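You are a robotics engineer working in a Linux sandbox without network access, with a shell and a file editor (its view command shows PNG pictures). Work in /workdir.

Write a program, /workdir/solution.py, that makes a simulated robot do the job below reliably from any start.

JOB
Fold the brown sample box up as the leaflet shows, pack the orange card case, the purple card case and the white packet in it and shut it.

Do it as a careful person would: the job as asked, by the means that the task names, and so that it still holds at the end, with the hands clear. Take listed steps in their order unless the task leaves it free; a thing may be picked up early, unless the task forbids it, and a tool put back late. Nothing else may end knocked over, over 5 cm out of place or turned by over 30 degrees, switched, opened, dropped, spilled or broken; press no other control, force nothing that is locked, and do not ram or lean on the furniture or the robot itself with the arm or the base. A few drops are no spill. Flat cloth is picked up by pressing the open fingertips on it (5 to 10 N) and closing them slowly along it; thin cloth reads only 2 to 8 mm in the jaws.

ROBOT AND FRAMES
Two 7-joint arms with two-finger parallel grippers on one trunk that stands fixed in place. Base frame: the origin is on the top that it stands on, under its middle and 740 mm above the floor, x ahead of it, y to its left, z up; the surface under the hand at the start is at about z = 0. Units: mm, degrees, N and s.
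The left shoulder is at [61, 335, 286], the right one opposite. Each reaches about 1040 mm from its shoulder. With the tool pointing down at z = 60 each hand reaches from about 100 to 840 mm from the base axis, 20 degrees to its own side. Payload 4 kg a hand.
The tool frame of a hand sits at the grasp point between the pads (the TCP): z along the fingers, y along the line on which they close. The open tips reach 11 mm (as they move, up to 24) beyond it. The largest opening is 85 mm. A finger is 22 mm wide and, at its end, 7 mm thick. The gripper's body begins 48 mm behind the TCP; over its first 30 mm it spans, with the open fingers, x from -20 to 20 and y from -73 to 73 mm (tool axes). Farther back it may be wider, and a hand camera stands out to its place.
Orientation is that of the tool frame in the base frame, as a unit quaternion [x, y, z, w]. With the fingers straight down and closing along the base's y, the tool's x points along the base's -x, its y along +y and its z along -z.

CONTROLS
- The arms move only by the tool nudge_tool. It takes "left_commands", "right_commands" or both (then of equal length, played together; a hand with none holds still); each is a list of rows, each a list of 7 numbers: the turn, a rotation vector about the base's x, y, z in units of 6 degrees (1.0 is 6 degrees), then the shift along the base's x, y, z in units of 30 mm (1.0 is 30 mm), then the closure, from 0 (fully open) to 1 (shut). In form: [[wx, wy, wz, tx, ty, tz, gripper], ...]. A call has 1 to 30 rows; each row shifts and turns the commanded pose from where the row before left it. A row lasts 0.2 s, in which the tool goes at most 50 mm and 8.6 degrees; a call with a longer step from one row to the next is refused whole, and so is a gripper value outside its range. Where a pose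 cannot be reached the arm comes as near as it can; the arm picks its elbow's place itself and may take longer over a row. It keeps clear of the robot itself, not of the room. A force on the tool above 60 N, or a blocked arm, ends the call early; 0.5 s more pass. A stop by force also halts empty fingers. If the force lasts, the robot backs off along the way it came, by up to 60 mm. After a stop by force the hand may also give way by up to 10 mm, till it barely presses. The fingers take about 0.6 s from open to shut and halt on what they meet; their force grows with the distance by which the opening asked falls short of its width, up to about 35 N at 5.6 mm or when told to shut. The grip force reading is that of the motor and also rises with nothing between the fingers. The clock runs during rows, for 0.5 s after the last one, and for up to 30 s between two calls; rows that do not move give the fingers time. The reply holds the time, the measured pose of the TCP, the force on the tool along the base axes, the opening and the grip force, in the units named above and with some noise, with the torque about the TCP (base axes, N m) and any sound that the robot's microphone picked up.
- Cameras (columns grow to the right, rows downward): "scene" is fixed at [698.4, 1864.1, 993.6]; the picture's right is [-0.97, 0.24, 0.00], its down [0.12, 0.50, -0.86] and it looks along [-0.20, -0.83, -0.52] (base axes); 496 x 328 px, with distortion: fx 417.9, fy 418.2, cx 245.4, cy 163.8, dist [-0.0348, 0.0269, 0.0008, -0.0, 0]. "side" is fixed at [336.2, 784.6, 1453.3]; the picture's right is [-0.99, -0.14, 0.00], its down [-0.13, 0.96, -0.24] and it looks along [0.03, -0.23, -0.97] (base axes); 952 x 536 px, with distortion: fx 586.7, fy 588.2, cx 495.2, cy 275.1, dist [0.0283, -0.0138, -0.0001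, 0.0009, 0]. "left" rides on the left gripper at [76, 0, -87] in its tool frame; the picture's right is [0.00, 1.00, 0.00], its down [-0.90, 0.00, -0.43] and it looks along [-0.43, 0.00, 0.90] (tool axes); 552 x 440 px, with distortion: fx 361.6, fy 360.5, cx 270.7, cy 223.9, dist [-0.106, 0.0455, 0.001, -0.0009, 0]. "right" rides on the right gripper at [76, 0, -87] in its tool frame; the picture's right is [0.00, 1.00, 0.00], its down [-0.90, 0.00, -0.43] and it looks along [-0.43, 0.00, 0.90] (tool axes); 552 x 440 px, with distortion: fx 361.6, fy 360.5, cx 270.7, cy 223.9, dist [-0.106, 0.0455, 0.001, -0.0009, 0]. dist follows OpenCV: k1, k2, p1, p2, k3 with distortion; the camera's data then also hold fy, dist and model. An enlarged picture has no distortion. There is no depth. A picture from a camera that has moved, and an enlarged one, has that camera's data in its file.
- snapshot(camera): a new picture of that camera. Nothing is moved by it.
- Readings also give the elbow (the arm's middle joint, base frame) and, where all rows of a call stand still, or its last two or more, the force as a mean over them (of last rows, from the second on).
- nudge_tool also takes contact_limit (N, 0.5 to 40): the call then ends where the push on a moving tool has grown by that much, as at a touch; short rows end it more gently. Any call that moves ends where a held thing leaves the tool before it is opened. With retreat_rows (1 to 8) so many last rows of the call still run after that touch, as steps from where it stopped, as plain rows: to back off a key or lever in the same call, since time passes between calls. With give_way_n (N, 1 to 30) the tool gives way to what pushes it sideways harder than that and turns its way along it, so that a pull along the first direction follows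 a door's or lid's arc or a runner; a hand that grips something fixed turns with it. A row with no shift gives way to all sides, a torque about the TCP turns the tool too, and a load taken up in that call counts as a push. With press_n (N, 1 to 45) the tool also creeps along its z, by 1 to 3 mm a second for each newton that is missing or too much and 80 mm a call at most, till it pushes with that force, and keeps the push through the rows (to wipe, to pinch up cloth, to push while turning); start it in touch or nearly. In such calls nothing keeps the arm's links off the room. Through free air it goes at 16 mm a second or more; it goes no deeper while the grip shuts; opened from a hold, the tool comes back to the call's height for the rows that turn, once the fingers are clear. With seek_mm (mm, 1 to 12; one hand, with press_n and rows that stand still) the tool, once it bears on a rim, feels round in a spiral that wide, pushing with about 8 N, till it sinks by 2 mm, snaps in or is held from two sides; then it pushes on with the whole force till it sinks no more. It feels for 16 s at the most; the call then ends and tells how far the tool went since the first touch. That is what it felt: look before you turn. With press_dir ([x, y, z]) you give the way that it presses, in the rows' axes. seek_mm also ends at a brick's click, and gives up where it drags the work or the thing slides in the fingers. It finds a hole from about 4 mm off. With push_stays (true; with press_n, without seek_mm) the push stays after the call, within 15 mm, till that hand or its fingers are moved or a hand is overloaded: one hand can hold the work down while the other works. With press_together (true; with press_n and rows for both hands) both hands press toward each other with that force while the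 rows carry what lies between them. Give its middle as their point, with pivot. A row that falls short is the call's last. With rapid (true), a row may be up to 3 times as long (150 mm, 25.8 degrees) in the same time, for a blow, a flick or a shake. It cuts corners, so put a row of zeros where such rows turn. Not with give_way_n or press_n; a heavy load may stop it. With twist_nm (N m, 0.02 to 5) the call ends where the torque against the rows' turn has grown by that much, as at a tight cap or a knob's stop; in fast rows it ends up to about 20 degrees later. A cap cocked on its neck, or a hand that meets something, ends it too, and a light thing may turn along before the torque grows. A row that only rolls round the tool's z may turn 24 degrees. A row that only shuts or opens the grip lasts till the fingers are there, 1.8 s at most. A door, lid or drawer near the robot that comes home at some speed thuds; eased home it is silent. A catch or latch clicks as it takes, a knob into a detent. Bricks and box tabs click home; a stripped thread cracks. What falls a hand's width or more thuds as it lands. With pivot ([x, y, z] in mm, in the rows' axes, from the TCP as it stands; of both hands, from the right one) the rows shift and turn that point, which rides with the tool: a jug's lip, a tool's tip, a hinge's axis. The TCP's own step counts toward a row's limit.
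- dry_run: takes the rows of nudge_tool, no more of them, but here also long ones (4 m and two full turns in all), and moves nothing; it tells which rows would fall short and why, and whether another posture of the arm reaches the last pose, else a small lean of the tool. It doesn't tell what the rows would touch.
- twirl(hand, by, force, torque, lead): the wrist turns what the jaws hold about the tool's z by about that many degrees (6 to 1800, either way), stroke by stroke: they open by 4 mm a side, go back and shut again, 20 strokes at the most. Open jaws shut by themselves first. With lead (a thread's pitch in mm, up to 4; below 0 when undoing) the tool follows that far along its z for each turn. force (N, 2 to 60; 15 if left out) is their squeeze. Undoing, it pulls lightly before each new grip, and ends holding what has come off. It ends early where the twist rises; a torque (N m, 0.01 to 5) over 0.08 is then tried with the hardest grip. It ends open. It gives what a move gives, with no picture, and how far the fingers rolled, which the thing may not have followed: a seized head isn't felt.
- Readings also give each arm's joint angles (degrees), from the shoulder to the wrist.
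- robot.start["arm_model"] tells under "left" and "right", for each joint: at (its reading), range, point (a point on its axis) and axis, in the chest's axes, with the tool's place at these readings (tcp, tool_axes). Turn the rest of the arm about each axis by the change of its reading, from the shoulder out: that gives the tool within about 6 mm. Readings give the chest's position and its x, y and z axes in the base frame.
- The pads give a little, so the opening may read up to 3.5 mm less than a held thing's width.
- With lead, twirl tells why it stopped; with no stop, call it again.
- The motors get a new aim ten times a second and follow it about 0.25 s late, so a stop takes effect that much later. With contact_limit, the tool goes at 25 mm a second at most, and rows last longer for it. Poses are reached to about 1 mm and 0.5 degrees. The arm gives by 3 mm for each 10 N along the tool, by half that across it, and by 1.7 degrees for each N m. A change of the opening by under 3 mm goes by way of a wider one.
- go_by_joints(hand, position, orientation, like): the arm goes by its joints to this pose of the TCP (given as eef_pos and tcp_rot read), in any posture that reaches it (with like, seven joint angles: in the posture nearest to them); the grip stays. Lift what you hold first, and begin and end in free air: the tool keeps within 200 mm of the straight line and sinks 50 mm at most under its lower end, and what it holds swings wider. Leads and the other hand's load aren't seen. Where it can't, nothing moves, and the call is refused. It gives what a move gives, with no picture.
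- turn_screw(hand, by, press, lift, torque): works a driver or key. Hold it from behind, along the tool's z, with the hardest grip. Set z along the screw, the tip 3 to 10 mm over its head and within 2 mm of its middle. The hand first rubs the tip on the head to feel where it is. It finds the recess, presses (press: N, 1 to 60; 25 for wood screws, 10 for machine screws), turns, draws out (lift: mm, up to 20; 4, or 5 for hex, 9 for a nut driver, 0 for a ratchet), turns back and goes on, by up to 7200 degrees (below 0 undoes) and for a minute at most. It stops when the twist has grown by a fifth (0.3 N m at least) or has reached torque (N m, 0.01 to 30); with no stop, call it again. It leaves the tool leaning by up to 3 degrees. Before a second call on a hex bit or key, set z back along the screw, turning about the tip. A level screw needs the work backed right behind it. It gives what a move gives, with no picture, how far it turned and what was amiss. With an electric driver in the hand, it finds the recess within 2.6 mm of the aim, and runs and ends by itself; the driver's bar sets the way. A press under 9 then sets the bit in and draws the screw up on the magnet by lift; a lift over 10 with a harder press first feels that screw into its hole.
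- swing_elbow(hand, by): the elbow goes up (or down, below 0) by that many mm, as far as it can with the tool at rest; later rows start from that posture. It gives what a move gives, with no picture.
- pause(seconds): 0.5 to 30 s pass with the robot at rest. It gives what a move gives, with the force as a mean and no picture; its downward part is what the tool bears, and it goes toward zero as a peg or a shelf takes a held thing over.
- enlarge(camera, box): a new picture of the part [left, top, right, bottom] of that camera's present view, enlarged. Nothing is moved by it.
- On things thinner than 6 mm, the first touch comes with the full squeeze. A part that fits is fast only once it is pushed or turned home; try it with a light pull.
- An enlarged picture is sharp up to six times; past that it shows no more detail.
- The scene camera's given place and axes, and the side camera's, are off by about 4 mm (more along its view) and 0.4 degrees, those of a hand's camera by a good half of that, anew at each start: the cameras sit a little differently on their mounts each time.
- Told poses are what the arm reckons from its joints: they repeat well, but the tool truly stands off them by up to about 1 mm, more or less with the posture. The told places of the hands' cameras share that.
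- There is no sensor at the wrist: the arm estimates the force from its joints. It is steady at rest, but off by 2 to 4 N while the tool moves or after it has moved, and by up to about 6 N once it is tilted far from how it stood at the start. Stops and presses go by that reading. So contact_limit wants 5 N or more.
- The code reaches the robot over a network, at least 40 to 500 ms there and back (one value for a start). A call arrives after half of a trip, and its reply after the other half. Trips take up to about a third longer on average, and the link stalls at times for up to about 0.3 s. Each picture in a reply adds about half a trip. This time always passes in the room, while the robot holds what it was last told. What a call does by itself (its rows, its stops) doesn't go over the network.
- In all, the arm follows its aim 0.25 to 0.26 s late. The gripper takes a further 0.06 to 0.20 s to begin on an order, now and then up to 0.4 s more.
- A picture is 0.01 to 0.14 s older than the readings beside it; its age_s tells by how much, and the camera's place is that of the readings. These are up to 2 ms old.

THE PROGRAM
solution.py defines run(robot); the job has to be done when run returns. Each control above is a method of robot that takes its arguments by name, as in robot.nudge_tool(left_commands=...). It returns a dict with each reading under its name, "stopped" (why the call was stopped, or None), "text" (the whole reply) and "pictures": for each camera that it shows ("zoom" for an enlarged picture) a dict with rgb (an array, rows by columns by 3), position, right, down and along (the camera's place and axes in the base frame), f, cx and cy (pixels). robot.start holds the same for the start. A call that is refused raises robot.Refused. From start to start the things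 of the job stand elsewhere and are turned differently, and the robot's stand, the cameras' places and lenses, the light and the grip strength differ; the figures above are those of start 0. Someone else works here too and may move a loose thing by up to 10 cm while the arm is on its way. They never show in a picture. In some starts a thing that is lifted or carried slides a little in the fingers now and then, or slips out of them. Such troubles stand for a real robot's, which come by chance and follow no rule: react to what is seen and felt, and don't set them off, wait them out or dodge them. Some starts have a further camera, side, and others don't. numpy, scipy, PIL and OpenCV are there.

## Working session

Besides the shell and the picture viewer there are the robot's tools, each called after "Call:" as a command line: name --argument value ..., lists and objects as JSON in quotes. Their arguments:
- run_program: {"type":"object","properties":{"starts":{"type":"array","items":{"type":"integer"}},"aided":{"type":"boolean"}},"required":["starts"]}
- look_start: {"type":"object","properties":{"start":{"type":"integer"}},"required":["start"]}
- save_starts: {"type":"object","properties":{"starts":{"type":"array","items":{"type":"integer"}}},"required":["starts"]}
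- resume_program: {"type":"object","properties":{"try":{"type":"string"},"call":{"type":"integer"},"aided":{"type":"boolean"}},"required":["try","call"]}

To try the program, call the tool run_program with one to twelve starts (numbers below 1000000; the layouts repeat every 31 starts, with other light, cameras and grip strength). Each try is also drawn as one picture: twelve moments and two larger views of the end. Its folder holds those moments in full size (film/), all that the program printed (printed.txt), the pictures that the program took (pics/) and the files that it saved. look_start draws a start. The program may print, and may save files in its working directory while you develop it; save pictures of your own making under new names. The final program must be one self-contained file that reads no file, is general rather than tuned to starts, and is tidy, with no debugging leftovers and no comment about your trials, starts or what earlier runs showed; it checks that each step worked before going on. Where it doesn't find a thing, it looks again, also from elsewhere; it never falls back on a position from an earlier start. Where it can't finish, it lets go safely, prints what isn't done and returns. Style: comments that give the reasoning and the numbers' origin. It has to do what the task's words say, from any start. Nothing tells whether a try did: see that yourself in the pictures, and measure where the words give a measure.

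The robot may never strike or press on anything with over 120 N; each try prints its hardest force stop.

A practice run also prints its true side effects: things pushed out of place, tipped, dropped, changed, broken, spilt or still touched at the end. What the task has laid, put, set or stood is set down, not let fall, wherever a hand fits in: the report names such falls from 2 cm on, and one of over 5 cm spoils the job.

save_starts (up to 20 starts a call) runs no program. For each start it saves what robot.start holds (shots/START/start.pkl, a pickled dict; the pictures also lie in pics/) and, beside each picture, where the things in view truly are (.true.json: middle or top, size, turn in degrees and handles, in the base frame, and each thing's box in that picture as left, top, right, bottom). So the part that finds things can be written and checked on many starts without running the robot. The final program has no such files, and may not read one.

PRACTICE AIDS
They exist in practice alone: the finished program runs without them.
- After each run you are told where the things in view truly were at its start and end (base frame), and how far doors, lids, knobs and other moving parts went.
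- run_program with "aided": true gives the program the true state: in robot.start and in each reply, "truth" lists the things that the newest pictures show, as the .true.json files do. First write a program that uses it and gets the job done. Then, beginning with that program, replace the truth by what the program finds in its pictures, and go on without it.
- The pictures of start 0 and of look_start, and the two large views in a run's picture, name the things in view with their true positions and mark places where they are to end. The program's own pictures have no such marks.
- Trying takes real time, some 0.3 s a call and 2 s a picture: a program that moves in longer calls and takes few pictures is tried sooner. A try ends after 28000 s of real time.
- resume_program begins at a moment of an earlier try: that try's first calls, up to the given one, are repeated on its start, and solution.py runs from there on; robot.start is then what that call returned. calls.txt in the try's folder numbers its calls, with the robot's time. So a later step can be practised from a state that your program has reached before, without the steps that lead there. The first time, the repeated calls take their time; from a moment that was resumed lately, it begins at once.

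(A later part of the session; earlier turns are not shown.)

Call:
run_program --starts '[155,158,160,163,166,169,170,173,176,179,182,185]' --aided false

```text
start 155: the program ran to its end; ended at 654 s after 466 calls; force stops 0; side effects: none; picture: runs/101_start155/film.png
truly, at the start (base frame, mm): brown sample box middle [246.0, 448.0, 2.0], turned -115.0 degrees; orange card case middle [462.0, 703.0, 9.0], turned 139.0 degrees; brown sample box inside top [247.0, 447.0, 3.0], turned -115.0 degrees; purple card case middle [647.0, 402.0, 9.0], turned -30.0 degrees; white packet middle [598.0, 247.0, 10.0], turned -86.0 degrees; brown sample box left lid wing middle [471.0, 492.0, 2.0], turned to 0.0 degrees (shut 90.0, open 0.0); brown sample box left back ear middle [391.0, 540.0, 2.0], turned to 0.0 degrees (shut 90.0, open 0.0); leaflet middle [349.0, -71.0, 133.0], turned -148.0 degrees; brown sample box left side middle [306.0, 579.0, 2.0], turned to 0.0 degrees (shut 90.0, open 0.0); brown sample box lid middle [412.0, 371.0, 2.0], turned to -0.0 degrees (shut 90.0, open 0.0); brown sample box back wall middle [331.0, 409.0, 2.0], turned to -0.0 degrees (shut 90.0, open 0.0); brown sample box lid flap middle [489.0, 336.0, 2.0], turned to 0.0 degrees (shut 90.0, open 0.0); brown sample box left front ear middle [218.0, 619.0, 2.0], turned to -0.0 degrees (shut 90.0, open 0.0); brown sample box right lid wing middle [358.0, 248.0, 2.0], turned to 0.0 degrees (shut 90.0, open 0.0); brown sample box front wall middle [160.0, 488.0, 2.0], turned to -0.0 degrees (shut 90.0, open 0.0); brown sample box right back ear middle [270.0, 278.0, 2.0], turned to 0.0 degrees (shut 90.0, open 0.0)
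truly, at the end (base frame, mm): brown sample box middle [337.0, 344.0, 2.0], turned 143.0 degrees; orange card case middle [386.0, 303.0, 12.0], turned 144.0 degrees; brown sample box inside top [336.0, 342.0, 3.0], turned 143.0 degrees; purple card case middle [285.0, 379.0, 12.0], turned -37.0 degrees; white packet middle [333.0, 339.0, 13.0], turned 143.0 degrees; brown sample box wall top middle [378.0, 398.0, 47.0], turned to 88.2 degrees (shut 90.0, open 0.0); brown sample box lid flap middle [373.0, 392.0, 28.0], turned to 85.7 degrees (shut 90.0, open 0.0); brown sample box inner wall middle [376.0, 396.0, 25.0], turned to 91.7 degrees (shut 90.0, open 0.0); brown sample box front wall middle [380.0, 401.0, 24.0], turned to 89.4 degrees (shut 90.0, open 0.0); brown sample box lid middle [333.0, 338.0, 46.0], turned to 92.9 degrees (shut 90.0, open 0.0); brown sample box back wall middle [293.0, 285.0, 24.0], turned to 87.1 degrees (shut 90.0, open 0.0); brown sample box right front ear middle [304.0, 454.0, 24.0], turned to 89.6 degrees (shut 90.0, open 0.0); brown sample box left front ear middle [452.0, 343.0, 24.0], turned to 89.6 degrees (shut 90.0, open 0.0); brown sample box right back ear middle [219.0, 346.0, 24.0], turned to 89.4 degrees (shut 90.0, open 0.0); brown sample box left back ear middle [373.0, 231.0, 24.0], turned to 89.4 degrees (shut 90.0, open 0.0); brown sample box right lid wing middle [240.0, 411.0, 29.0], turned to 87.6 degrees (shut 90.0, open 0.0)
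truly, parts that move: brown sample box left lid wing turns from 90 (shut) to 0 (open) degrees: 0 at the start, 0 to 88.1 on the way, 87.9 at the end; brown sample box left back ear turns from 90 (shut) to 0 (open) degrees: 0 at the start, -35.7 to 172 on the way, 89.4 at the end; brown sample box left side turns from 90 (shut) to 0 (open) degrees: 0 at the start, 0 to 149.2 on the way, 89.9 at the end; brown sample box lid turns from 90 (shut) to 0 (open) degrees: -0 at the start, -0.2 to 92.9 on the way, 92.9 at the end; brown sample box back wall turns from 90 (shut) to 0 (open) degrees: -0 at the start, -0.4 to 90.6 on the way, 87.1 at the end; brown sample box lid flap turns from 90 (shut) to 0 (open) degrees: 0 at the start, 0 to 96.3 on the way, 85.7 at the end; brown sample box left front ear turns from 90 (shut) to 0 (open) degrees: -0 at the start, -35.6 to 146.5 on the way, 89.6 at the end; brown sample box right lid wing turns from 90 (shut) to 0 (open) degrees: 0 at the start, 0 to 88.1 on the way, 87.6 at the end
The box is folded, packed and shut.

start 158: the program ran to its end; ended at 688 s after 507 calls; force stops 0; side effects: none; picture: runs/101_start158/film.png
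truly, at the start (base frame, mm): brown sample box middle [197.0, -139.0, 2.0], turned 168.0 degrees; orange card case middle [466.0, -113.0, 9.0], turned 131.0 degrees; brown sample box inside top [197.0, -141.0, 3.0], turned 168.0 degrees; purple card case middle [458.0, -284.0, 9.0], turned -84.0 degrees; white packet middle [272.0, -491.0, 10.0], turned 158.0 degrees; brown sample box left front ear middle [358.0, -74.0, 2.0], turned to -0.0 degrees (shut 90.0, open 0.0); brown sample box left lid wing middle [290.0, -349.0, 2.0], turned to 0.0 degrees (shut 90.0, open 0.0); brown sample box left side middle [339.0, -169.0, 2.0], turned to 0.0 degrees (shut 90.0, open 0.0); brown sample box left back ear middle [319.0, -260.0, 2.0], turned to 0.0 degrees (shut 90.0, open 0.0); brown sample box lid flap middle [142.0, -401.0, 2.0], turned to 0.0 degrees (shut 90.0, open 0.0); brown sample box inner wall middle [228.0, 3.0, 2.0], turned to -0.0 degrees (shut 90.0, open 0.0); brown sample box wall top middle [222.0, -21.0, 2.0], turned to -0.0 degrees (shut 90.0, open 0.0); brown sample box front wall middle [217.0, -47.0, 2.0], turned to -0.0 degrees (shut 90.0, open 0.0); brown sample box lid middle [160.0, -318.0, 2.0], turned to -0.0 degrees (shut 90.0, open 0.0)
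truly, at the end (base frame, mm): brown sample box middle [229.0, 9.0, 2.0], turned -127.0 degrees; orange card case middle [268.0, 59.0, 12.0], turned -127.0 degrees; brown sample box inside top [231.0, 8.0, 3.0], turned -127.0 degrees; purple card case middle [193.0, -42.0, 12.0], turned 52.0 degrees; white packet middle [237.0, 5.0, 13.0], turned -127.0 degrees; brown sample box wall top middle [175.0, 51.0, 47.0], turned to 87.3 degrees (shut 90.0, open 0.0); brown sample box lid flap middle [181.0, 46.0, 28.0], turned to 85.4 degrees (shut 90.0, open 0.0); brown sample box inner wall middle [177.0, 49.0, 25.0], turned to 93.0 degrees (shut 90.0, open 0.0); brown sample box lid middle [235.0, 5.0, 46.0], turned to 92.9 degrees (shut 90.0, open 0.0); brown sample box front wall middle [172.0, 53.0, 24.0], turned to 89.4 degrees (shut 90.0, open 0.0); brown sample box back wall middle [287.0, -35.0, 24.0], turned to 87.1 degrees (shut 90.0, open 0.0); brown sample box right front ear middle [118.0, -24.0, 24.0], turned to 89.6 degrees (shut 90.0, open 0.0); brown sample box left front ear middle [231.0, 125.0, 24.0], turned to 89.6 degrees (shut 90.0, open 0.0); brown sample box left back ear middle [342.0, 45.0, 24.0], turned to 89.4 degrees (shut 90.0, open 0.0); brown sample box right back ear middle [226.0, -109.0, 24.0], turned to 89.3 degrees (shut 90.0, open 0.0); brown sample box right lid wing middle [162.0, -87.0, 30.0], turned to 87.7 degrees (shut 90.0, open 0.0)
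truly, parts that move: brown sample box left front ear turns from 90 (shut) to 0 (open) degrees: -0 at the start, -29 to 114.1 on the way, 89.6 at the end; brown sample box left lid wing turns from 90 (shut) to 0 (open) degrees: 0 at the start, 0 to 88.4 on the way, 87.7 at the end; brown sample box left side turns from 90 (shut) to 0 (open) degrees: 0 at the start, 0 to 147.2 on the way, 90.1 at the end; brown sample box left back ear turns from 90 (shut) to 0 (open) degrees: 0 at the start, -29.6 to 152.6 on the way, 89.4 at the end; brown sample box lid flap turns from 90 (shut) to 0 (open) degrees: 0 at the start, 0 to 102.5 on the way, 85.4 at the end; brown sample box inner wall turns from 90 (shut) to 0 (open) degrees: -0 at the start, -1.2 to 106.1 on the way, 93 at the end; brown sample box wall top turns from 90 (shut) to 0 (open) degrees: -0 at the start, -0.2 to 87.3 on the way, 87.3 at the end; brown sample box front wall turns from 90 (shut) to 0 (open) degrees: -0 at the start, -0 to 90.6 on the way, 89.4 at the end
The box is folded, packed and shut.

start 160: the program ran to its end; ended at 677 s after 421 calls; force stops 0; side effects: none; picture: runs/101_start160/film.png
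truly, at the start (base frame, mm): brown sample box middle [264.0, -9.0, 2.0], turned 161.0 degrees; orange card case middle [485.0, -215.0, 9.0], turned -167.0 degrees; brown sample box inside top [264.0, -11.0, 3.0], turned 161.0 degrees; purple card case middle [315.0, -380.0, 9.0], turned -173.0 degrees; white packet middle [197.0, -522.0, 10.0], turned 26.0 degrees; brown sample box left front ear middle [432.0, 36.0, 2.0], turned to -0.0 degrees (shut 90.0, open 0.0); brown sample box left side middle [400.0, -56.0, 2.0], turned to 0.0 degrees (shut 90.0, open 0.0); brown sample box left back ear middle [370.0, -144.0, 2.0], turned to 0.0 degrees (shut 90.0, open 0.0); brown sample box left lid wing middle [330.0, -229.0, 2.0], turned to 0.0 degrees (shut 90.0, open 0.0); brown sample box front wall middle [295.0, 80.0, 2.0], turned to -0.0 degrees (shut 90.0, open 0.0); brown sample box wall top middle [303.0, 105.0, 2.0], turned to -0.0 degrees (shut 90.0, open 0.0); brown sample box inner wall middle [311.0, 129.0, 2.0], turned to -0.0 degrees (shut 90.0, open 0.0); brown sample box back wall middle [234.0, -98.0, 2.0], turned to -0.0 degrees (shut 90.0, open 0.0); brown sample box lid flap middle [177.0, -262.0, 2.0], turned to 0.0 degrees (shut 90.0, open 0.0)
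truly, at the end (base frame, mm): brown sample box middle [472.0, -280.0, 2.0], turned 31.0 degrees; orange card case middle [525.0, -247.0, 12.0], turned -149.0 degrees; brown sample box inside top [471.0, -279.0, 3.0], turned 31.0 degrees; purple card case middle [417.0, -311.0, 12.0], turned -149.0 degrees; white packet middle [470.0, -275.0, 13.0], turned 31.0 degrees; brown sample box wall top middle [508.0, -339.0, 47.0], turned to 88.7 degrees (shut 90.0, open 0.0); brown sample box lid flap middle [504.0, -332.0, 28.0], turned to 85.2 degrees (shut 90.0, open 0.0); brown sample box inner wall middle [506.0, -336.0, 25.0], turned to 91.7 degrees (shut 90.0, open 0.0); brown sample box front wall middle [510.0, -341.0, 24.0], turned to 89.4 degrees (shut 90.0, open 0.0); brown sample box lid middle [469.0, -274.0, 46.0], turned to 93.0 degrees (shut 90.0, open 0.0); brown sample box back wall middle [435.0, -218.0, 24.0], turned to 87.1 degrees (shut 90.0, open 0.0); brown sample box right front ear middle [587.0, -290.0, 24.0], turned to 89.6 degrees (shut 90.0, open 0.0); brown sample box left front ear middle [428.0, -387.0, 24.0], turned to 89.6 degrees (shut 90.0, open 0.0); brown sample box left back ear middle [355.0, -271.0, 24.0], turned to 89.4 degrees (shut 90.0, open 0.0); brown sample box right back ear middle [519.0, -172.0, 24.0], turned to 89.4 degrees (shut 90.0, open 0.0); brown sample box right lid wing middle [571.0, -215.0, 29.0], turned to 87.6 degrees (shut 90.0, open 0.0)
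truly, parts that move: brown sample box left front ear turns from 90 (shut) to 0 (open) degrees: -0 at the start, -33.8 to 143.8 on the way, 89.6 at the end; brown sample box left side turns from 90 (shut) to 0 (open) degrees: 0 at the start, 0 to 147.6 on the way, 89.8 at the end; brown sample box left back ear turns from 90 (shut) to 0 (open) degrees: 0 at the start, -33.9 to 152 on the way, 89.4 at the end; brown sample box left lid wing turns from 90 (shut) to 0 (open) degrees: 0 at the start, 0 to 88 on the way, 87.6 at the end; brown sample box front wall turns from 90 (shut) to 0 (open) degrees: -0 at the start, -0 to 90.6 on the way, 89.4 at the end; brown sample box wall top turns from 90 (shut) to 0 (open) degrees: -0 at the start, -0 to 88.7 on the way, 88.7 at the end; brown sample box inner wall turns from 90 (shut) to 0 (open) degrees: -0 at the start, -0 to 104.9 on the way, 91.7 at the end; brown sample box back wall turns from 90 (shut) to 0 (open) degrees: -0 at the start, -0.1 to 90.5 on the way, 87.1 at the end
The box is folded, packed and shut.

start 163: the program ran to its end; ended at 568 s after 438 calls; force stops 0; side effects: none; picture: runs/101_start163/film.png
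truly, at the start (base frame, mm): brown sample box middle [240.0, -85.0, 2.0], turned 130.0 degrees; orange card case middle [473.0, -202.0, 9.0], turned -74.0 degrees; brown sample box inside top [239.0, -86.0, 3.0], turned 130.0 degrees; purple card case middle [388.0, -366.0, 9.0], turned 153.0 degrees; white packet middle [289.0, -294.0, 12.0], turned 159.0 degrees; brown sample box left front ear middle [406.0, -134.0, 2.0], turned to 0.0 degrees (shut 90.0, open 0.0); brown sample box left back ear middle [260.0, -255.0, 2.0], turned to -0.0 degrees (shut 90.0, open 0.0); brown sample box inner wall middle [352.0, 8.0, 2.0], turned to -0.0 degrees (shut 90.0, open 0.0); brown sample box wall top middle [332.0, -8.0, 2.0], turned to -0.0 degrees (shut 90.0, open 0.0); brown sample box front wall middle [312.0, -24.0, 2.0], turned to -0.0 degrees (shut 90.0, open 0.0); brown sample box left side middle [332.0, -195.0, 2.0], turned to -0.0 degrees (shut 90.0, open 0.0); brown sample box left lid wing middle [182.0, -306.0, 2.0], turned to 0.0 degrees (shut 90.0, open 0.0); brown sample box right front ear middle [222.0, 88.0, 2.0], turned to -0.0 degrees (shut 90.0, open 0.0); brown sample box back wall middle [167.0, -145.0, 2.0], turned to 0.0 degrees (shut 90.0, open 0.0)
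truly, at the end (base frame, mm): brown sample box middle [458.0, -213.0, 2.0], turned 63.0 degrees; orange card case middle [428.0, -268.0, 12.0], turned -117.0 degrees; brown sample box inside top [457.0, -212.0, 3.0], turned 63.0 degrees; purple card case middle [485.0, -156.0, 12.0], turned 63.0 degrees; white packet middle [452.0, -209.0, 13.0], turned -117.0 degrees; brown sample box wall top middle [520.0, -244.0, 47.0], turned to 89.0 degrees (shut 90.0, open 0.0); brown sample box lid flap middle [513.0, -240.0, 28.0], turned to 85.0 degrees (shut 90.0, open 0.0); brown sample box inner wall middle [517.0, -242.0, 25.0], turned to 91.6 degrees (shut 90.0, open 0.0); brown sample box front wall middle [523.0, -245.0, 24.0], turned to 89.4 degrees (shut 90.0, open 0.0); brown sample box lid middle [452.0, -210.0, 46.0], turned to 93.0 degrees (shut 90.0, open 0.0); brown sample box back wall middle [393.0, -180.0, 24.0], turned to 87.1 degrees (shut 90.0, open 0.0); brown sample box right front ear middle [561.0, -161.0, 24.0], turned to 89.6 degrees (shut 90.0, open 0.0); brown sample box left front ear middle [477.0, -327.0, 24.0], turned to 89.6 degrees (shut 90.0, open 0.0); brown sample box right back ear middle [441.0, -96.0, 24.0], turned to 89.4 degrees (shut 90.0, open 0.0); brown sample box left back ear middle [354.0, -268.0, 24.0], turned to 89.3 degrees (shut 90.0, open 0.0); brown sample box right lid wing middle [508.0, -106.0, 29.0], turned to 87.6 degrees (shut 90.0, open 0.0)
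truly, parts that move: brown sample box left front ear turns from 90 (shut) to 0 (open) degrees: 0 at the start, -25.5 to 113.2 on the way, 89.6 at the end; brown sample box left back ear turns from 90 (shut) to 0 (open) degrees: -0 at the start, -25.5 to 123.1 on the way, 89.3 at the end; brown sample box inner wall turns from 90 (shut) to 0 (open) degrees: -0 at the start, -0 to 102.6 on the way, 91.6 at the end; brown sample box wall top turns from 90 (shut) to 0 (open) degrees: -0 at the start, -0 to 89 on the way, 89 at the end; brown sample box front wall turns from 90 (shut) to 0 (open) degrees: -0 at the start, -0 to 90.6 on the way, 89.4 at the end; brown sample box left side turns from 90 (shut) to 0 (open) degrees: -0 at the start, -0 to 146.2 on the way, 89.1 at the end; brown sample box left lid wing turns from 90 (shut) to 0 (open) degrees: 0 at the start, 0 to 87.5 on the way, 87.5 at the end; brown sample box right front ear turns from 90 (shut) to 0 (open) degrees: -0 at the start, -31.6 to 140 on the way, 89.6 at the end
The box is folded, packed and shut.

start 166: the program ran to its end; ended at 574 s after 386 calls; force stops 0; side effects: none; picture: runs/101_start166/film.png
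truly, at the start (base frame, mm): brown sample box middle [267.0, -4.0, 2.0], turned 113.0 degrees; orange card case middle [442.0, -215.0, 9.0], turned -1.0 degrees; brown sample box inside top [266.0, -5.0, 3.0], turned 113.0 degrees; purple card case middle [354.0, -495.0, 9.0], turned -41.0 degrees; white packet middle [277.0, -357.0, 10.0], turned -49.0 degrees; brown sample box left front ear middle [413.0, -98.0, 2.0], turned to -0.0 degrees (shut 90.0, open 0.0); brown sample box inner wall middle [401.0, 53.0, 2.0], turned to -0.0 degrees (shut 90.0, open 0.0); brown sample box wall top middle [378.0, 43.0, 2.0], turned to -0.0 degrees (shut 90.0, open 0.0); brown sample box front wall middle [354.0, 33.0, 2.0], turned to -0.0 degrees (shut 90.0, open 0.0); brown sample box left side middle [324.0, -136.0, 2.0], turned to 0.0 degrees (shut 90.0, open 0.0)
truly, at the end (base frame, mm): brown sample box middle [447.0, -209.0, 2.0], turned 60.0 degrees; orange card case middle [478.0, -154.0, 12.0], turned 60.0 degrees; brown sample box inside top [446.0, -208.0, 3.0], turned 60.0 degrees; purple card case middle [414.0, -262.0, 12.0], turned -121.0 degrees; white packet middle [443.0, -206.0, 13.0], turned -121.0 degrees; brown sample box wall top middle [507.0, -243.0, 47.0], turned to 88.8 degrees (shut 90.0, open 0.0); brown sample box lid flap middle [500.0, -239.0, 28.0], turned to 85.0 degrees (shut 90.0, open 0.0); brown sample box inner wall middle [504.0, -241.0, 25.0], turned to 91.8 degrees (shut 90.0, open 0.0); brown sample box front wall middle [510.0, -245.0, 24.0], turned to 89.4 degrees (shut 90.0, open 0.0); brown sample box lid middle [441.0, -205.0, 46.0], turned to 93.0 degrees (shut 90.0, open 0.0); brown sample box back wall middle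 [384.0, -172.0, 24.0], turned to 87.1 degrees (shut 90.0, open 0.0); brown sample box left front ear middle [460.0, -324.0, 24.0], turned to 89.6 degrees (shut 90.0, open 0.0); brown sample box right front ear middle [553.0, -162.0, 24.0], turned to 89.6 degrees (shut 90.0, open 0.0); brown sample box right back ear middle [436.0, -91.0, 24.0], turned to 89.4 degrees (shut 90.0, open 0.0); brown sample box left back ear middle [340.0, -258.0, 24.0], turned to 89.4 degrees (shut 90.0, open 0.0); brown sample box left lid wing middle [385.0, -309.0, 29.0], turned to 87.6 degrees (shut 90.0, open 0.0)
truly, parts that move: brown sample box left front ear turns from 90 (shut) to 0 (open) degrees: -0 at the start, -29 to 114.9 on the way, 89.6 at the end; brown sample box inner wall turns from 90 (shut) to 0 (open) degrees: -0 at the start, -0 to 103 on the way, 91.8 at the end; brown sample box wall top turns from 90 (shut) to 0 (open) degrees: -0 at the start, -0 to 88.8 on the way, 88.8 at the end; brown sample box front wall turns from 90 (shut) to 0 (open) degrees: -0 at the start, -0 to 90.6 on the way, 89.4 at the end; brown sample box left side turns from 90 (shut) to 0 (open) degrees: 0 at the start, 0 to 146.9 on the way, 89.7 at the end; brown sample box left back ear turns from 90 (shut) to 0 (open) degrees: 0 at the start, -29 to 139.6 on the way, 89.4 at the end; brown sample box back wall turns from 90 (shut) to 0 (open) degrees: -0 at the start, -0.4 to 90.6 on the way, 87.1 at the end; brown sample box left lid wing turns from 90 (shut) to 0 (open) degrees: 0 at the start, 0 to 88 on the way, 87.6 at the end
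The box is folded, packed and shut.

start 169: the program ran to its end; ended at 749 s after 498 calls; force stops 0; side effects: none; picture: runs/101_start169/film.png
truly, at the start (base frame, mm): brown sample box middle [295.0, -396.0, 2.0], turned -49.0 degrees; orange card case middle [70.0, -191.0, 9.0], turned 7.0 degrees; brown sample box inside top [296.0, -394.0, 3.0], turned -49.0 degrees; purple card case middle [130.0, 12.0, 9.0], turned -136.0 degrees; white packet middle [213.0, -93.0, 10.0], turned -116.0 degrees; brown sample box right side middle [390.0, -504.0, 2.0], turned to 0.0 degrees (shut 90.0, open 0.0); brown sample box left lid wing middle [346.0, -172.0, 2.0], turned to 0.0 degrees (shut 90.0, open 0.0); brown sample box right front ear middle [317.0, -568.0, 2.0], turned to -0.0 degrees (shut 90.0, open 0.0); brown sample box right back ear middle [460.0, -442.0, 2.0], turned to 0.0 degrees (shut 90.0, open 0.0); brown sample box left back ear middle [270.0, -226.0, 2.0], turned to 0.0 degrees (shut 90.0, open 0.0); brown sample box lid flap middle [496.0, -219.0, 2.0], turned to 0.0 degrees (shut 90.0, open 0.0); brown sample box right lid wing middle [523.0, -373.0, 2.0], turned to 0.0 degrees (shut 90.0, open 0.0); brown sample box lid middle [432.0, -275.0, 2.0], turned to -0.0 degrees (shut 90.0, open 0.0); leaflet middle [660.0, -163.0, 133.0], turned -45.0 degrees; brown sample box front wall middle [224.0, -458.0, 2.0], turned to -0.0 degrees (shut 90.0, open 0.0); brown sample box back wall middle [365.0, -333.0, 2.0], turned to -0.0 degrees (shut 90.0, open 0.0)
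truly, at the end (base frame, mm): brown sample box middle [392.0, -257.0, 2.0], turned 174.0 degrees; orange card case middle [453.0, -266.0, 12.0], turned -7.0 degrees; brown sample box inside top [391.0, -259.0, 3.0], turned 174.0 degrees; purple card case middle [330.0, -252.0, 12.0], turned -6.0 degrees; white packet middle [391.0, -264.0, 13.0], turned 173.0 degrees; brown sample box wall top middle [399.0, -189.0, 47.0], turned to 87.0 degrees (shut 90.0, open 0.0); brown sample box lid flap middle [398.0, -197.0, 28.0], turned to 86.5 degrees (shut 90.0, open 0.0); brown sample box inner wall middle [399.0, -193.0, 25.0], turned to 92.2 degrees (shut 90.0, open 0.0); brown sample box lid middle [391.0, -264.0, 47.0], turned to 92.8 degrees (shut 90.0, open 0.0); brown sample box front wall middle [400.0, -186.0, 24.0], turned to 89.3 degrees (shut 90.0, open 0.0); brown sample box back wall middle [384.0, -330.0, 24.0], turned to 87.1 degrees (shut 90.0, open 0.0); brown sample box right front ear middle [307.0, -179.0, 24.0], turned to 89.6 degrees (shut 90.0, open 0.0); brown sample box left front ear middle [492.0, -200.0, 24.0], turned to 89.6 degrees (shut 90.0, open 0.0); brown sample box left back ear middle [480.0, -336.0, 24.0], turned to 89.4 degrees (shut 90.0, open 0.0); brown sample box right back ear middle [289.0, -315.0, 24.0], turned to 89.4 degrees (shut 90.0, open 0.0); brown sample box right lid wing middle [274.0, -249.0, 30.0], turned to 87.6 degrees (shut 90.0, open 0.0)
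truly, parts that move: brown sample box right side turns from 90 (shut) to 0 (open) degrees: 0 at the start, 0 to 147.8 on the way, 89.8 at the end; brown sample box left lid wing turns from 90 (shut) to 0 (open) degrees: 0 at the start, 0 to 88.4 on the way, 88.2 at the end; brown sample box right front ear turns from 90 (shut) to 0 (open) degrees: -0 at the start, -33 to 136.1 on the way, 89.6 at the end; brown sample box right back ear turns from 90 (shut) to 0 (open) degrees: 0 at the start, -33.1 to 140.6 on the way, 89.4 at the end; brown sample box left back ear turns from 90 (shut) to 0 (open) degrees: 0 at the start, -37 to 171.1 on the way, 89.4 at the end; brown sample box lid flap turns from 90 (shut) to 0 (open) degrees: 0 at the start, 0 to 99.4 on the way, 86.5 at the end; brown sample box right lid wing turns from 90 (shut) to 0 (open) degrees: 0 at the start, 0 to 88 on the way, 87.6 at the end; brown sample box lid turns from 90 (shut) to 0 (open) degrees: -0 at the start, -0.2 to 92.8 on the way, 92.8 at the end
The box is folded, packed and shut.

start 170: the program ran to its end; ended at 666 s after 482 calls; force stops 0; side effects: none; picture: runs/101_start170/film.png
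truly, at the start (base frame, mm): brown sample box middle [179.0, 249.0, 2.0], turned -140.0 degrees; orange card case middle [450.0, 391.0, 9.0], turned 149.0 degrees; brown sample box inside top [181.0, 247.0, 3.0], turned -140.0 degrees; purple card case middle [348.0, 568.0, 9.0], turned -63.0 degrees; white packet middle [618.0, 296.0, 10.0], turned 178.0 degrees; leaflet middle [341.0, -153.0, 133.0], turned -134.0 degrees; brown sample box lid flap middle [353.0, 45.0, 2.0], turned to 0.0 degrees (shut 90.0, open 0.0); brown sample box lid middle [298.0, 109.0, 2.0], turned to -0.0 degrees (shut 90.0, open 0.0); brown sample box left lid wing middle [402.0, 194.0, 2.0], turned to 0.0 degrees (shut 90.0, open 0.0); brown sample box right lid wing middle [198.0, 20.0, 2.0], turned to 0.0 degrees (shut 90.0, open 0.0); brown sample box back wall middle [241.0, 177.0, 2.0], turned to -0.0 degrees (shut 90.0, open 0.0); brown sample box left back ear middle [350.0, 271.0, 2.0], turned to 0.0 degrees (shut 90.0, open 0.0); brown sample box left front ear middle [226.0, 416.0, 2.0], turned to -0.0 degrees (shut 90.0, open 0.0); brown sample box right back ear middle [131.0, 84.0, 2.0], turned to 0.0 degrees (shut 90.0, open 0.0); brown sample box left side middle [289.0, 342.0, 2.0], turned to 0.0 degrees (shut 90.0, open 0.0); brown sample box right side middle [70.0, 155.0, 2.0], turned to 0.0 degrees (shut 90.0, open 0.0)
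truly, at the end (base frame, mm): brown sample box middle [353.0, 337.0, 2.0], turned 144.0 degrees; orange card case middle [403.0, 299.0, 12.0], turned 144.0 degrees; brown sample box inside top [352.0, 336.0, 3.0], turned 144.0 degrees; purple card case middle [302.0, 372.0, 12.0], turned -36.0 degrees; white packet middle [349.0, 332.0, 13.0], turned -36.0 degrees; brown sample box wall top middle [393.0, 393.0, 47.0], turned to 87.1 degrees (shut 90.0, open 0.0); brown sample box lid flap middle [389.0, 387.0, 28.0], turned to 85.1 degrees (shut 90.0, open 0.0); brown sample box inner wall middle [391.0, 390.0, 25.0], turned to 93.4 degrees (shut 90.0, open 0.0); brown sample box lid middle [349.0, 332.0, 46.0], turned to 92.9 degrees (shut 90.0, open 0.0); brown sample box front wall middle [395.0, 396.0, 24.0], turned to 89.4 degrees (shut 90.0, open 0.0); brown sample box back wall middle [311.0, 278.0, 24.0], turned to 87.1 degrees (shut 90.0, open 0.0); brown sample box left front ear middle [469.0, 339.0, 24.0], turned to 89.6 degrees (shut 90.0, open 0.0); brown sample box right front ear middle [318.0, 447.0, 24.0], turned to 89.6 degrees (shut 90.0, open 0.0); brown sample box right back ear middle [235.0, 338.0, 24.0], turned to 89.3 degrees (shut 90.0, open 0.0); brown sample box left back ear middle [391.0, 226.0, 24.0], turned to 89.4 degrees (shut 90.0, open 0.0); brown sample box left lid wing middle [446.0, 265.0, 29.0], turned to 87.6 degrees (shut 90.0, open 0.0)
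truly, parts that move: brown sample box lid flap turns from 90 (shut) to 0 (open) degrees: 0 at the start, 0 to 98.7 on the way, 85.1 at the end; brown sample box lid turns from 90 (shut) to 0 (open) degrees: -0 at the start, -0.2 to 92.9 on the way, 92.9 at the end; brown sample box left lid wing turns from 90 (shut) to 0 (open) degrees: 0 at the start, 0 to 88.5 on the way, 87.6 at the end; brown sample box right lid wing turns from 90 (shut) to 0 (open) degrees: 0 at the start, 0 to 87.5 on the way, 87.5 at the end; brown sample box back wall turns from 90 (shut) to 0 (open) degrees: -0 at the start, -0.3 to 90.6 on the way, 87.1 at the end; brown sample box left back ear turns from 90 (shut) to 0 (open) degrees: 0 at the start, -32.1 to 150.3 on the way, 89.4 at the end; brown sample box left front ear turns from 90 (shut) to 0 (open) degrees: -0 at the start, -32 to 145.5 on the way, 89.6 at the end; brown sample box right back ear turns from 90 (shut) to 0 (open) degrees: 0 at the start, -33.9 to 152 on the way, 89.3 at the end
The box is folded, packed and shut.

start 173: the program ran to its end; ended at 636 s after 431 calls; force stops 0; side effects: none; picture: runs/101_start173/film.png
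truly, at the start (base frame, mm): brown sample box middle [217.0, 60.0, 2.0], turned 116.0 degrees; orange card case middle [450.0, -105.0, 9.0], turned 96.0 degrees; brown sample box inside top [215.0, 59.0, 3.0], turned 116.0 degrees; purple card case middle [418.0, -383.0, 9.0], turned -59.0 degrees; white packet middle [357.0, -275.0, 10.0], turned 17.0 degrees; brown sample box left front ear middle [367.0, -28.0, 2.0], turned to -0.0 degrees (shut 90.0, open 0.0); brown sample box inner wall middle [348.0, 123.0, 2.0], turned to -0.0 degrees (shut 90.0, open 0.0); brown sample box wall top middle [325.0, 112.0, 2.0], turned to -0.0 degrees (shut 90.0, open 0.0); brown sample box front wall middle [302.0, 101.0, 2.0], turned to -0.0 degrees (shut 90.0, open 0.0); brown sample box left side middle [280.0, -70.0, 2.0], turned to 0.0 degrees (shut 90.0, open 0.0)
truly, at the end (base frame, mm): brown sample box middle [513.0, -227.0, 2.0], turned 32.0 degrees; orange card case middle [458.0, -257.0, 12.0], turned 32.0 degrees; brown sample box inside top [512.0, -226.0, 3.0], turned 32.0 degrees; purple card case middle [565.0, -192.0, 12.0], turned -149.0 degrees; white packet middle [508.0, -219.0, 13.0], turned 32.0 degrees; brown sample box wall top middle [548.0, -286.0, 47.0], turned to 88.1 degrees (shut 90.0, open 0.0); brown sample box lid flap middle [544.0, -279.0, 28.0], turned to 85.1 degrees (shut 90.0, open 0.0); brown sample box inner wall middle [547.0, -283.0, 25.0], turned to 92.4 degrees (shut 90.0, open 0.0); brown sample box front wall middle [550.0, -288.0, 24.0], turned to 89.4 degrees (shut 90.0, open 0.0); brown sample box lid middle [509.0, -221.0, 46.0], turned to 92.9 degrees (shut 90.0, open 0.0); brown sample box back wall middle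 [475.0, -165.0, 24.0], turned to 87.1 degrees (shut 90.0, open 0.0); brown sample box right front ear middle [628.0, -237.0, 24.0], turned to 89.6 degrees (shut 90.0, open 0.0); brown sample box left front ear middle [469.0, -334.0, 24.0], turned to 89.6 degrees (shut 90.0, open 0.0); brown sample box left back ear middle [395.0, -219.0, 24.0], turned to 89.3 degrees (shut 90.0, open 0.0); brown sample box right back ear middle [559.0, -119.0, 24.0], turned to 89.4 degrees (shut 90.0, open 0.0); brown sample box right lid wing middle [611.0, -162.0, 29.0], turned to 87.6 degrees (shut 90.0, open 0.0)
truly, parts that move: brown sample box left front ear turns from 90 (shut) to 0 (open) degrees: -0 at the start, -33.5 to 143.7 on the way, 89.6 at the end; brown sample box inner wall turns from 90 (shut) to 0 (open) degrees: -0 at the start, -0 to 104.2 on the way, 92.4 at the end; brown sample box wall top turns from 90 (shut) to 0 (open) degrees: -0 at the start, -0 to 88.1 on the way, 88.1 at the end; brown sample box front wall turns from 90 (shut) to 0 (open) degrees: -0 at the start, -0.8 to 90.5 on the way, 89.4 at the end; brown sample box left side turns from 90 (shut) to 0 (open) degrees: 0 at the start, 0 to 147.8 on the way, 89.2 at the end; brown sample box back wall turns from 90 (shut) to 0 (open) degrees: -0 at the start, -0.5 to 90.6 on the way, 87.1 at the end; brown sample box left back ear turns from 90 (shut) to 0 (open) degrees: 0 at the start, -33.6 to 140.5 on the way, 89.3 at the end; brown sample box lid turns from 90 (shut) to 0 (open) degrees: -0 at the start, -0.2 to 92.9 on the way, 92.9 at the end
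The box is folded, packed and shut.

start 176: the program ran to its end; ended at 675 s after 389 calls; force stops 0; side effects: none; picture: runs/101_start176/film.png
truly, at the start (base frame, mm): brown sample box middle [147.0, 141.0, 2.0], turned 150.0 degrees; orange card case middle [334.0, -47.0, 9.0], turned -166.0 degrees; brown sample box inside top [146.0, 140.0, 3.0], turned 150.0 degrees; purple card case middle [338.0, -204.0, 9.0], turned 141.0 degrees; white packet middle [202.0, -377.0, 10.0], turned 51.0 degrees; brown sample box left front ear middle [320.0, 153.0, 2.0], turned to -0.0 degrees (shut 90.0, open 0.0); brown sample box left side middle [271.0, 69.0, 2.0], turned to 0.0 degrees (shut 90.0, open 0.0); brown sample box left back ear middle [224.0, -12.0, 2.0], turned to 0.0 degrees (shut 90.0, open 0.0); brown sample box front wall middle [194.0, 223.0, 2.0], turned to -0.0 degrees (shut 90.0, open 0.0); brown sample box wall top middle [207.0, 245.0, 2.0], turned to -0.0 degrees (shut 90.0, open 0.0); brown sample box inner wall middle [219.0, 267.0, 2.0], turned to -0.0 degrees (shut 90.0, open 0.0); brown sample box left lid wing middle [170.0, -87.0, 2.0], turned to 0.0 degrees (shut 90.0, open 0.0); brown sample box back wall middle [99.0, 59.0, 2.0], turned to -0.0 degrees (shut 90.0, open 0.0)
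truly, at the end (base frame, mm): brown sample box middle [481.0, -262.0, 2.0], turned 45.0 degrees; orange card case middle [435.0, -306.0, 12.0], turned 44.0 degrees; brown sample box inside top [480.0, -261.0, 3.0], turned 45.0 degrees; purple card case middle [524.0, -215.0, 12.0], turned 45.0 degrees; white packet middle [476.0, -259.0, 13.0], turned 45.0 degrees; brown sample box wall top middle [530.0, -311.0, 47.0], turned to 89.4 degrees (shut 90.0, open 0.0); brown sample box lid flap middle [524.0, -305.0, 28.0], turned to 85.0 degrees (shut 90.0, open 0.0); brown sample box inner wall middle [527.0, -308.0, 25.0], turned to 91.1 degrees (shut 90.0, open 0.0); brown sample box front wall middle [532.0, -313.0, 24.0], turned to 89.4 degrees (shut 90.0, open 0.0); brown sample box lid middle [476.0, -257.0, 46.0], turned to 93.0 degrees (shut 90.0, open 0.0); brown sample box back wall middle [430.0, -211.0, 24.0], turned to 87.1 degrees (shut 90.0, open 0.0); brown sample box right front ear middle [595.0, -245.0, 24.0], turned to 89.6 degrees (shut 90.0, open 0.0); brown sample box left front ear middle [464.0, -376.0, 24.0], turned to 89.6 degrees (shut 90.0, open 0.0); brown sample box right back ear middle [501.0, -146.0, 24.0], turned to 89.4 degrees (shut 90.0, open 0.0); brown sample box left back ear middle [365.0, -282.0, 24.0], turned to 89.3 degrees (shut 90.0, open 0.0); brown sample box right lid wing middle [561.0, -176.0, 29.0], turned to 87.6 degrees (shut 90.0, open 0.0)
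truly, parts that move: brown sample box left front ear turns from 90 (shut) to 0 (open) degrees: -0 at the start, -35.5 to 143.9 on the way, 89.6 at the end; brown sample box left side turns from 90 (shut) to 0 (open) degrees: 0 at the start, 0 to 148.6 on the way, 89.3 at the end; brown sample box left back ear turns from 90 (shut) to 0 (open) degrees: 0 at the start, -35.5 to 172 on the way, 89.3 at the end; brown sample box front wall turns from 90 (shut) to 0 (open) degrees: -0 at the start, -0 to 90.6 on the way, 89.4 at the end; brown sample box wall top turns from 90 (shut) to 0 (open) degrees: -0 at the start, -0 to 89.4 on the way, 89.4 at the end; brown sample box inner wall turns from 90 (shut) to 0 (open) degrees: -0 at the start, -0 to 103.1 on the way, 91.1 at the end; brown sample box left lid wing turns from 90 (shut) to 0 (open) degrees: 0 at the start, 0 to 87.7 on the way, 87.6 at the end; brown sample box back wall turns from 90 (shut) to 0 (open) degrees: -0 at the start, -0.1 to 90.6 on the way, 87.1 at the end
The box is folded, packed and shut.

start 179: the program ran to its end; ended at 661 s after 440 calls; force stops 0; side effects: none; picture: runs/101_start179/film.png
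truly, at the start (base frame, mm): brown sample box middle [283.0, 50.0, 2.0], turned 157.0 degrees; orange card case middle [385.0, -416.0, 9.0], turned -66.0 degrees; brown sample box inside top [282.0, 49.0, 3.0], turned 157.0 degrees; purple card case middle [445.0, -213.0, 9.0], turned 43.0 degrees; white packet middle [184.0, -417.0, 10.0], turned -108.0 degrees; brown sample box left front ear middle [453.0, 84.0, 2.0], turned to -0.0 degrees (shut 90.0, open 0.0); brown sample box left side middle [416.0, -5.0, 2.0], turned to 0.0 degrees (shut 90.0, open 0.0); brown sample box left back ear middle [379.0, -92.0, 2.0], turned to 0.0 degrees (shut 90.0, open 0.0); brown sample box front wall middle [319.0, 137.0, 2.0], turned to -0.0 degrees (shut 90.0, open 0.0); brown sample box wall top middle [329.0, 161.0, 2.0], turned to -0.0 degrees (shut 90.0, open 0.0); brown sample box inner wall middle [339.0, 184.0, 2.0], turned to -0.0 degrees (shut 90.0, open 0.0); brown sample box left lid wing middle [335.0, -173.0, 2.0], turned to 0.0 degrees (shut 90.0, open 0.0); brown sample box back wall middle [246.0, -37.0, 2.0], turned to -0.0 degrees (shut 90.0, open 0.0)
truly, at the end (base frame, mm): brown sample box middle [398.0, -117.0, 2.0], turned 88.0 degrees; orange card case middle [393.0, -180.0, 12.0], turned -92.0 degrees; brown sample box inside top [396.0, -117.0, 3.0], turned 88.0 degrees; purple card case middle [399.0, -54.0, 12.0], turned 87.0 degrees; white packet middle [392.0, -117.0, 13.0], turned -92.0 degrees; brown sample box wall top middle [466.0, -120.0, 47.0], turned to 89.2 degrees (shut 90.0, open 0.0); brown sample box lid flap middle [458.0, -120.0, 28.0], turned to 85.0 degrees (shut 90.0, open 0.0); brown sample box inner wall middle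 [463.0, -120.0, 25.0], turned to 91.4 degrees (shut 90.0, open 0.0); brown sample box front wall middle [470.0, -120.0, 24.0], turned to 89.4 degrees (shut 90.0, open 0.0); brown sample box lid middle [391.0, -117.0, 46.0], turned to 93.0 degrees (shut 90.0, open 0.0); brown sample box back wall middle [325.0, -114.0, 24.0], turned to 87.1 degrees (shut 90.0, open 0.0); brown sample box left front ear middle [462.0, -213.0, 24.0], turned to 89.6 degrees (shut 90.0, open 0.0); brown sample box right front ear middle [470.0, -27.0, 24.0], turned to 89.6 degrees (shut 90.0, open 0.0); brown sample box right back ear middle [333.0, -18.0, 24.0], turned to 89.4 degrees (shut 90.0, open 0.0); brown sample box left back ear middle [325.0, -210.0, 24.0], turned to 89.4 degrees (shut 90.0, open 0.0); brown sample box left lid wing middle [388.0, -234.0, 29.0], turned to 87.6 degrees (shut 90.0, open 0.0)
truly, parts that move: brown sample box left front ear turns from 90 (shut) to 0 (open) degrees: -0 at the start, -34.5 to 90 on the way, 89.6 at the end; brown sample box left side turns from 90 (shut) to 0 (open) degrees: 0 at the start, 0 to 147.8 on the way, 89.7 at the end; brown sample box left back ear turns from 90 (shut) to 0 (open) degrees: 0 at the start, -34.5 to 141.3 on the way, 89.4 at the end; brown sample box front wall turns from 90 (shut) to 0 (open) degrees: -0 at the start, -0 to 90.6 on the way, 89.4 at the end; brown sample box wall top turns from 90 (shut) to 0 (open) degrees: -0 at the start, -0 to 89.2 on the way, 89.2 at the end; brown sample box inner wall turns from 90 (shut) to 0 (open) degrees: -0 at the start, -0 to 102.3 on the way, 91.4 at the end; brown sample box left lid wing turns from 90 (shut) to 0 (open) degrees: 0 at the start, 0 to 88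 on the way, 87.6 at the end; brown sample box back wall turns from 90 (shut) to 0 (open) degrees: -0 at the start, -0.2 to 90.6 on the way, 87.1 at the end
The box is folded, packed and shut.

start 182: the program ran to its end; ended at 720 s after 472 calls; force stops 0; side effects: none; picture: runs/101_start182/film.png
truly, at the start (base frame, mm): brown sample box middle [257.0, 483.0, 2.0], turned -132.0 degrees; orange card case middle [459.0, 664.0, 9.0], turned 74.0 degrees; brown sample box inside top [258.0, 482.0, 3.0], turned -132.0 degrees; purple card case middle [639.0, 344.0, 9.0], turned 146.0 degrees; white packet middle [577.0, 556.0, 10.0], turned -104.0 degrees; leaflet middle [449.0, -1.0, 133.0], turned -143.0 degrees; brown sample box left back ear middle [423.0, 526.0, 2.0], turned to 0.0 degrees (shut 90.0, open 0.0); brown sample box left side middle [354.0, 590.0, 2.0], turned to 0.0 degrees (shut 90.0, open 0.0); brown sample box left lid wing middle [484.0, 457.0, 2.0], turned to 0.0 degrees (shut 90.0, open 0.0); brown sample box left front ear middle [282.0, 655.0, 2.0], turned to -0.0 degrees (shut 90.0, open 0.0); brown sample box back wall middle [326.0, 419.0, 2.0], turned to -0.0 degrees (shut 90.0, open 0.0); brown sample box lid middle [392.0, 360.0, 2.0], turned to -0.0 degrees (shut 90.0, open 0.0); brown sample box right lid wing middle [304.0, 259.0, 2.0], turned to 0.0 degrees (shut 90.0, open 0.0); brown sample box front wall middle [187.0, 546.0, 2.0], turned to -0.0 degrees (shut 90.0, open 0.0); brown sample box wall top middle [168.0, 564.0, 2.0], turned to -0.0 degrees (shut 90.0, open 0.0); brown sample box lid flap middle [455.0, 303.0, 2.0], turned to 0.0 degrees (shut 90.0, open 0.0)
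truly, at the end (base frame, mm): brown sample box middle [338.0, 344.0, 2.0], turned 143.0 degrees; orange card case middle [388.0, 303.0, 12.0], turned 143.0 degrees; brown sample box inside top [337.0, 343.0, 3.0], turned 143.0 degrees; purple card case middle [287.0, 380.0, 12.0], turned -37.0 degrees; brown sample box wall top middle [379.0, 399.0, 47.0], turned to 87.5 degrees (shut 90.0, open 0.0); brown sample box lid flap middle [375.0, 393.0, 28.0], turned to 85.1 degrees (shut 90.0, open 0.0); brown sample box inner wall middle [377.0, 396.0, 25.0], turned to 93.0 degrees (shut 90.0, open 0.0); brown sample box front wall middle [381.0, 401.0, 24.0], turned to 89.4 degrees (shut 90.0, open 0.0); brown sample box lid middle [334.0, 339.0, 46.0], turned to 92.9 degrees (shut 90.0, open 0.0); brown sample box back wall middle [294.0, 286.0, 24.0], turned to 87.1 degrees (shut 90.0, open 0.0); brown sample box right front ear middle [305.0, 455.0, 24.0], turned to 89.6 degrees (shut 90.0, open 0.0); brown sample box left front ear middle [453.0, 343.0, 24.0], turned to 89.6 degrees (shut 90.0, open 0.0); brown sample box right back ear middle [220.0, 348.0, 24.0], turned to 89.3 degrees (shut 90.0, open 0.0); brown sample box left back ear middle [373.0, 232.0, 24.0], turned to 89.4 degrees (shut 90.0, open 0.0); brown sample box right lid wing middle [242.0, 412.0, 30.0], turned to 87.5 degrees (shut 90.0, open 0.0); brown sample box left lid wing middle [429.0, 270.0, 30.0], turned to 87.6 degrees (shut 90.0, open 0.0)
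truly, parts that move: brown sample box left back ear turns from 90 (shut) to 0 (open) degrees: 0 at the start, -34.8 to 170.3 on the way, 89.4 at the end; brown sample box left side turns from 90 (shut) to 0 (open) degrees: 0 at the start, 0 to 147 on the way, 89.9 at the end; brown sample box left lid wing turns from 90 (shut) to 0 (open) degrees: 0 at the start, 0 to 88.3 on the way, 87.6 at the end; brown sample box left front ear turns from 90 (shut) to 0 (open) degrees: -0 at the start, -34.8 to 134 on the way, 89.6 at the end; brown sample box back wall turns from 90 (shut) to 0 (open) degrees: -0 at the start, -0.7 to 90.6 on the way, 87.1 at the end; brown sample box lid turns from 90 (shut) to 0 (open) degrees: -0 at the start, -0.1 to 92.9 on the way, 92.9 at the end; brown sample box right lid wing turns from 90 (shut) to 0 (open) degrees: 0 at the start, 0 to 87.5 on the way, 87.5 at the end; brown sample box front wall turns from 90 (shut) to 0 (open) degrees: -0 at the start, -0.4 to 90.6 on the way, 89.4 at the end
The box is folded, packed and shut.

start 185: the program ran to its end; ended at 745 s after 502 calls; force stops 0; side effects: none; picture: runs/101_start185/film.png
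truly, at the start (base frame, mm): brown sample box middle [160.0, 96.0, 2.0], turned 107.0 degrees; orange card case middle [351.0, -188.0, 9.0], turned -143.0 degrees; brown sample box inside top [158.0, 95.0, 3.0], turned 107.0 degrees; purple card case middle [250.0, -137.0, 9.0], turned 141.0 degrees; white packet middle [122.0, -187.0, 10.0], turned 121.0 degrees; brown sample box inner wall middle [299.0, 139.0, 2.0], turned to -0.0 degrees (shut 90.0, open 0.0); brown sample box left front ear middle [295.0, -13.0, 2.0], turned to -0.0 degrees (shut 90.0, open 0.0); brown sample box wall top middle [274.0, 132.0, 2.0], turned to -0.0 degrees (shut 90.0, open 0.0); brown sample box front wall middle [250.0, 124.0, 2.0], turned to -0.0 degrees (shut 90.0, open 0.0); brown sample box left side middle [203.0, -42.0, 2.0], turned to 0.0 degrees (shut 90.0, open 0.0); brown sample box right front ear middle [209.0, 262.0, 2.0], turned to -0.0 degrees (shut 90.0, open 0.0); brown sample box left back ear middle [113.0, -70.0, 2.0], turned to 0.0 degrees (shut 90.0, open 0.0); brown sample box right side middle [117.0, 233.0, 2.0], turned to 0.0 degrees (shut 90.0, open 0.0)
truly, at the end (base frame, mm): brown sample box middle [397.0, -114.0, 2.0], turned 87.0 degrees; orange card case middle [392.0, -177.0, 12.0], turned -93.0 degrees; brown sample box inside top [395.0, -114.0, 3.0], turned 87.0 degrees; purple card case middle [399.0, -52.0, 12.0], turned 87.0 degrees; white packet middle [392.0, -114.0, 13.0], turned 88.0 degrees; brown sample box wall top middle [465.0, -117.0, 47.0], turned to 89.2 degrees (shut 90.0, open 0.0); brown sample box lid flap middle [457.0, -117.0, 28.0], turned to 85.3 degrees (shut 90.0, open 0.0); brown sample box inner wall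 middle [462.0, -117.0, 25.0], turned to 91.0 degrees (shut 90.0, open 0.0); brown sample box front wall middle [468.0, -117.0, 24.0], turned to 89.4 degrees (shut 90.0, open 0.0); brown sample box lid middle [390.0, -113.0, 46.0], turned to 93.0 degrees (shut 90.0, open 0.0); brown sample box back wall middle [324.0, -110.0, 24.0], turned to 87.1 degrees (shut 90.0, open 0.0); brown sample box left front ear middle [461.0, -210.0, 24.0], turned to 89.6 degrees (shut 90.0, open 0.0); brown sample box right front ear middle [469.0, -24.0, 24.0], turned to 89.6 degrees (shut 90.0, open 0.0); brown sample box right back ear middle [333.0, -15.0, 24.0], turned to 89.4 degrees (shut 90.0, open 0.0); brown sample box left back ear middle [324.0, -207.0, 24.0], turned to 89.4 degrees (shut 90.0, open 0.0); brown sample box left lid wing middle [387.0, -231.0, 29.0], turned to 87.6 degrees (shut 90.0, open 0.0)
truly, parts that move: brown sample box inner wall turns from 90 (shut) to 0 (open) degrees: -0 at the start, -0 to 103.4 on the way, 91 at the end; brown sample box left front ear turns from 90 (shut) to 0 (open) degrees: -0 at the start, -32.1 to 134.6 on the way, 89.6 at the end; brown sample box wall top turns from 90 (shut) to 0 (open) degrees: -0 at the start, -0 to 89.2 on the way, 89.2 at the end; brown sample box front wall turns from 90 (shut) to 0 (open) degrees: -0 at the start, -0 to 90.6 on the way, 89.4 at the end; brown sample box left side turns from 90 (shut) to 0 (open) degrees: 0 at the start, 0 to 146.8 on the way, 89.7 at the end; brown sample box right front ear turns from 90 (shut) to 0 (open) degrees: -0 at the start, -34.4 to 140.6 on the way, 89.6 at the end; brown sample box left back ear turns from 90 (shut) to 0 (open) degrees: 0 at the start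, -32.2 to 140.6 on the way, 89.4 at the end; brown sample box right side turns from 90 (shut) to 0 (open) degrees: 0 at the start, 0 to 148 on the way, 90.3 at the end
The box is folded, packed and shut.
```

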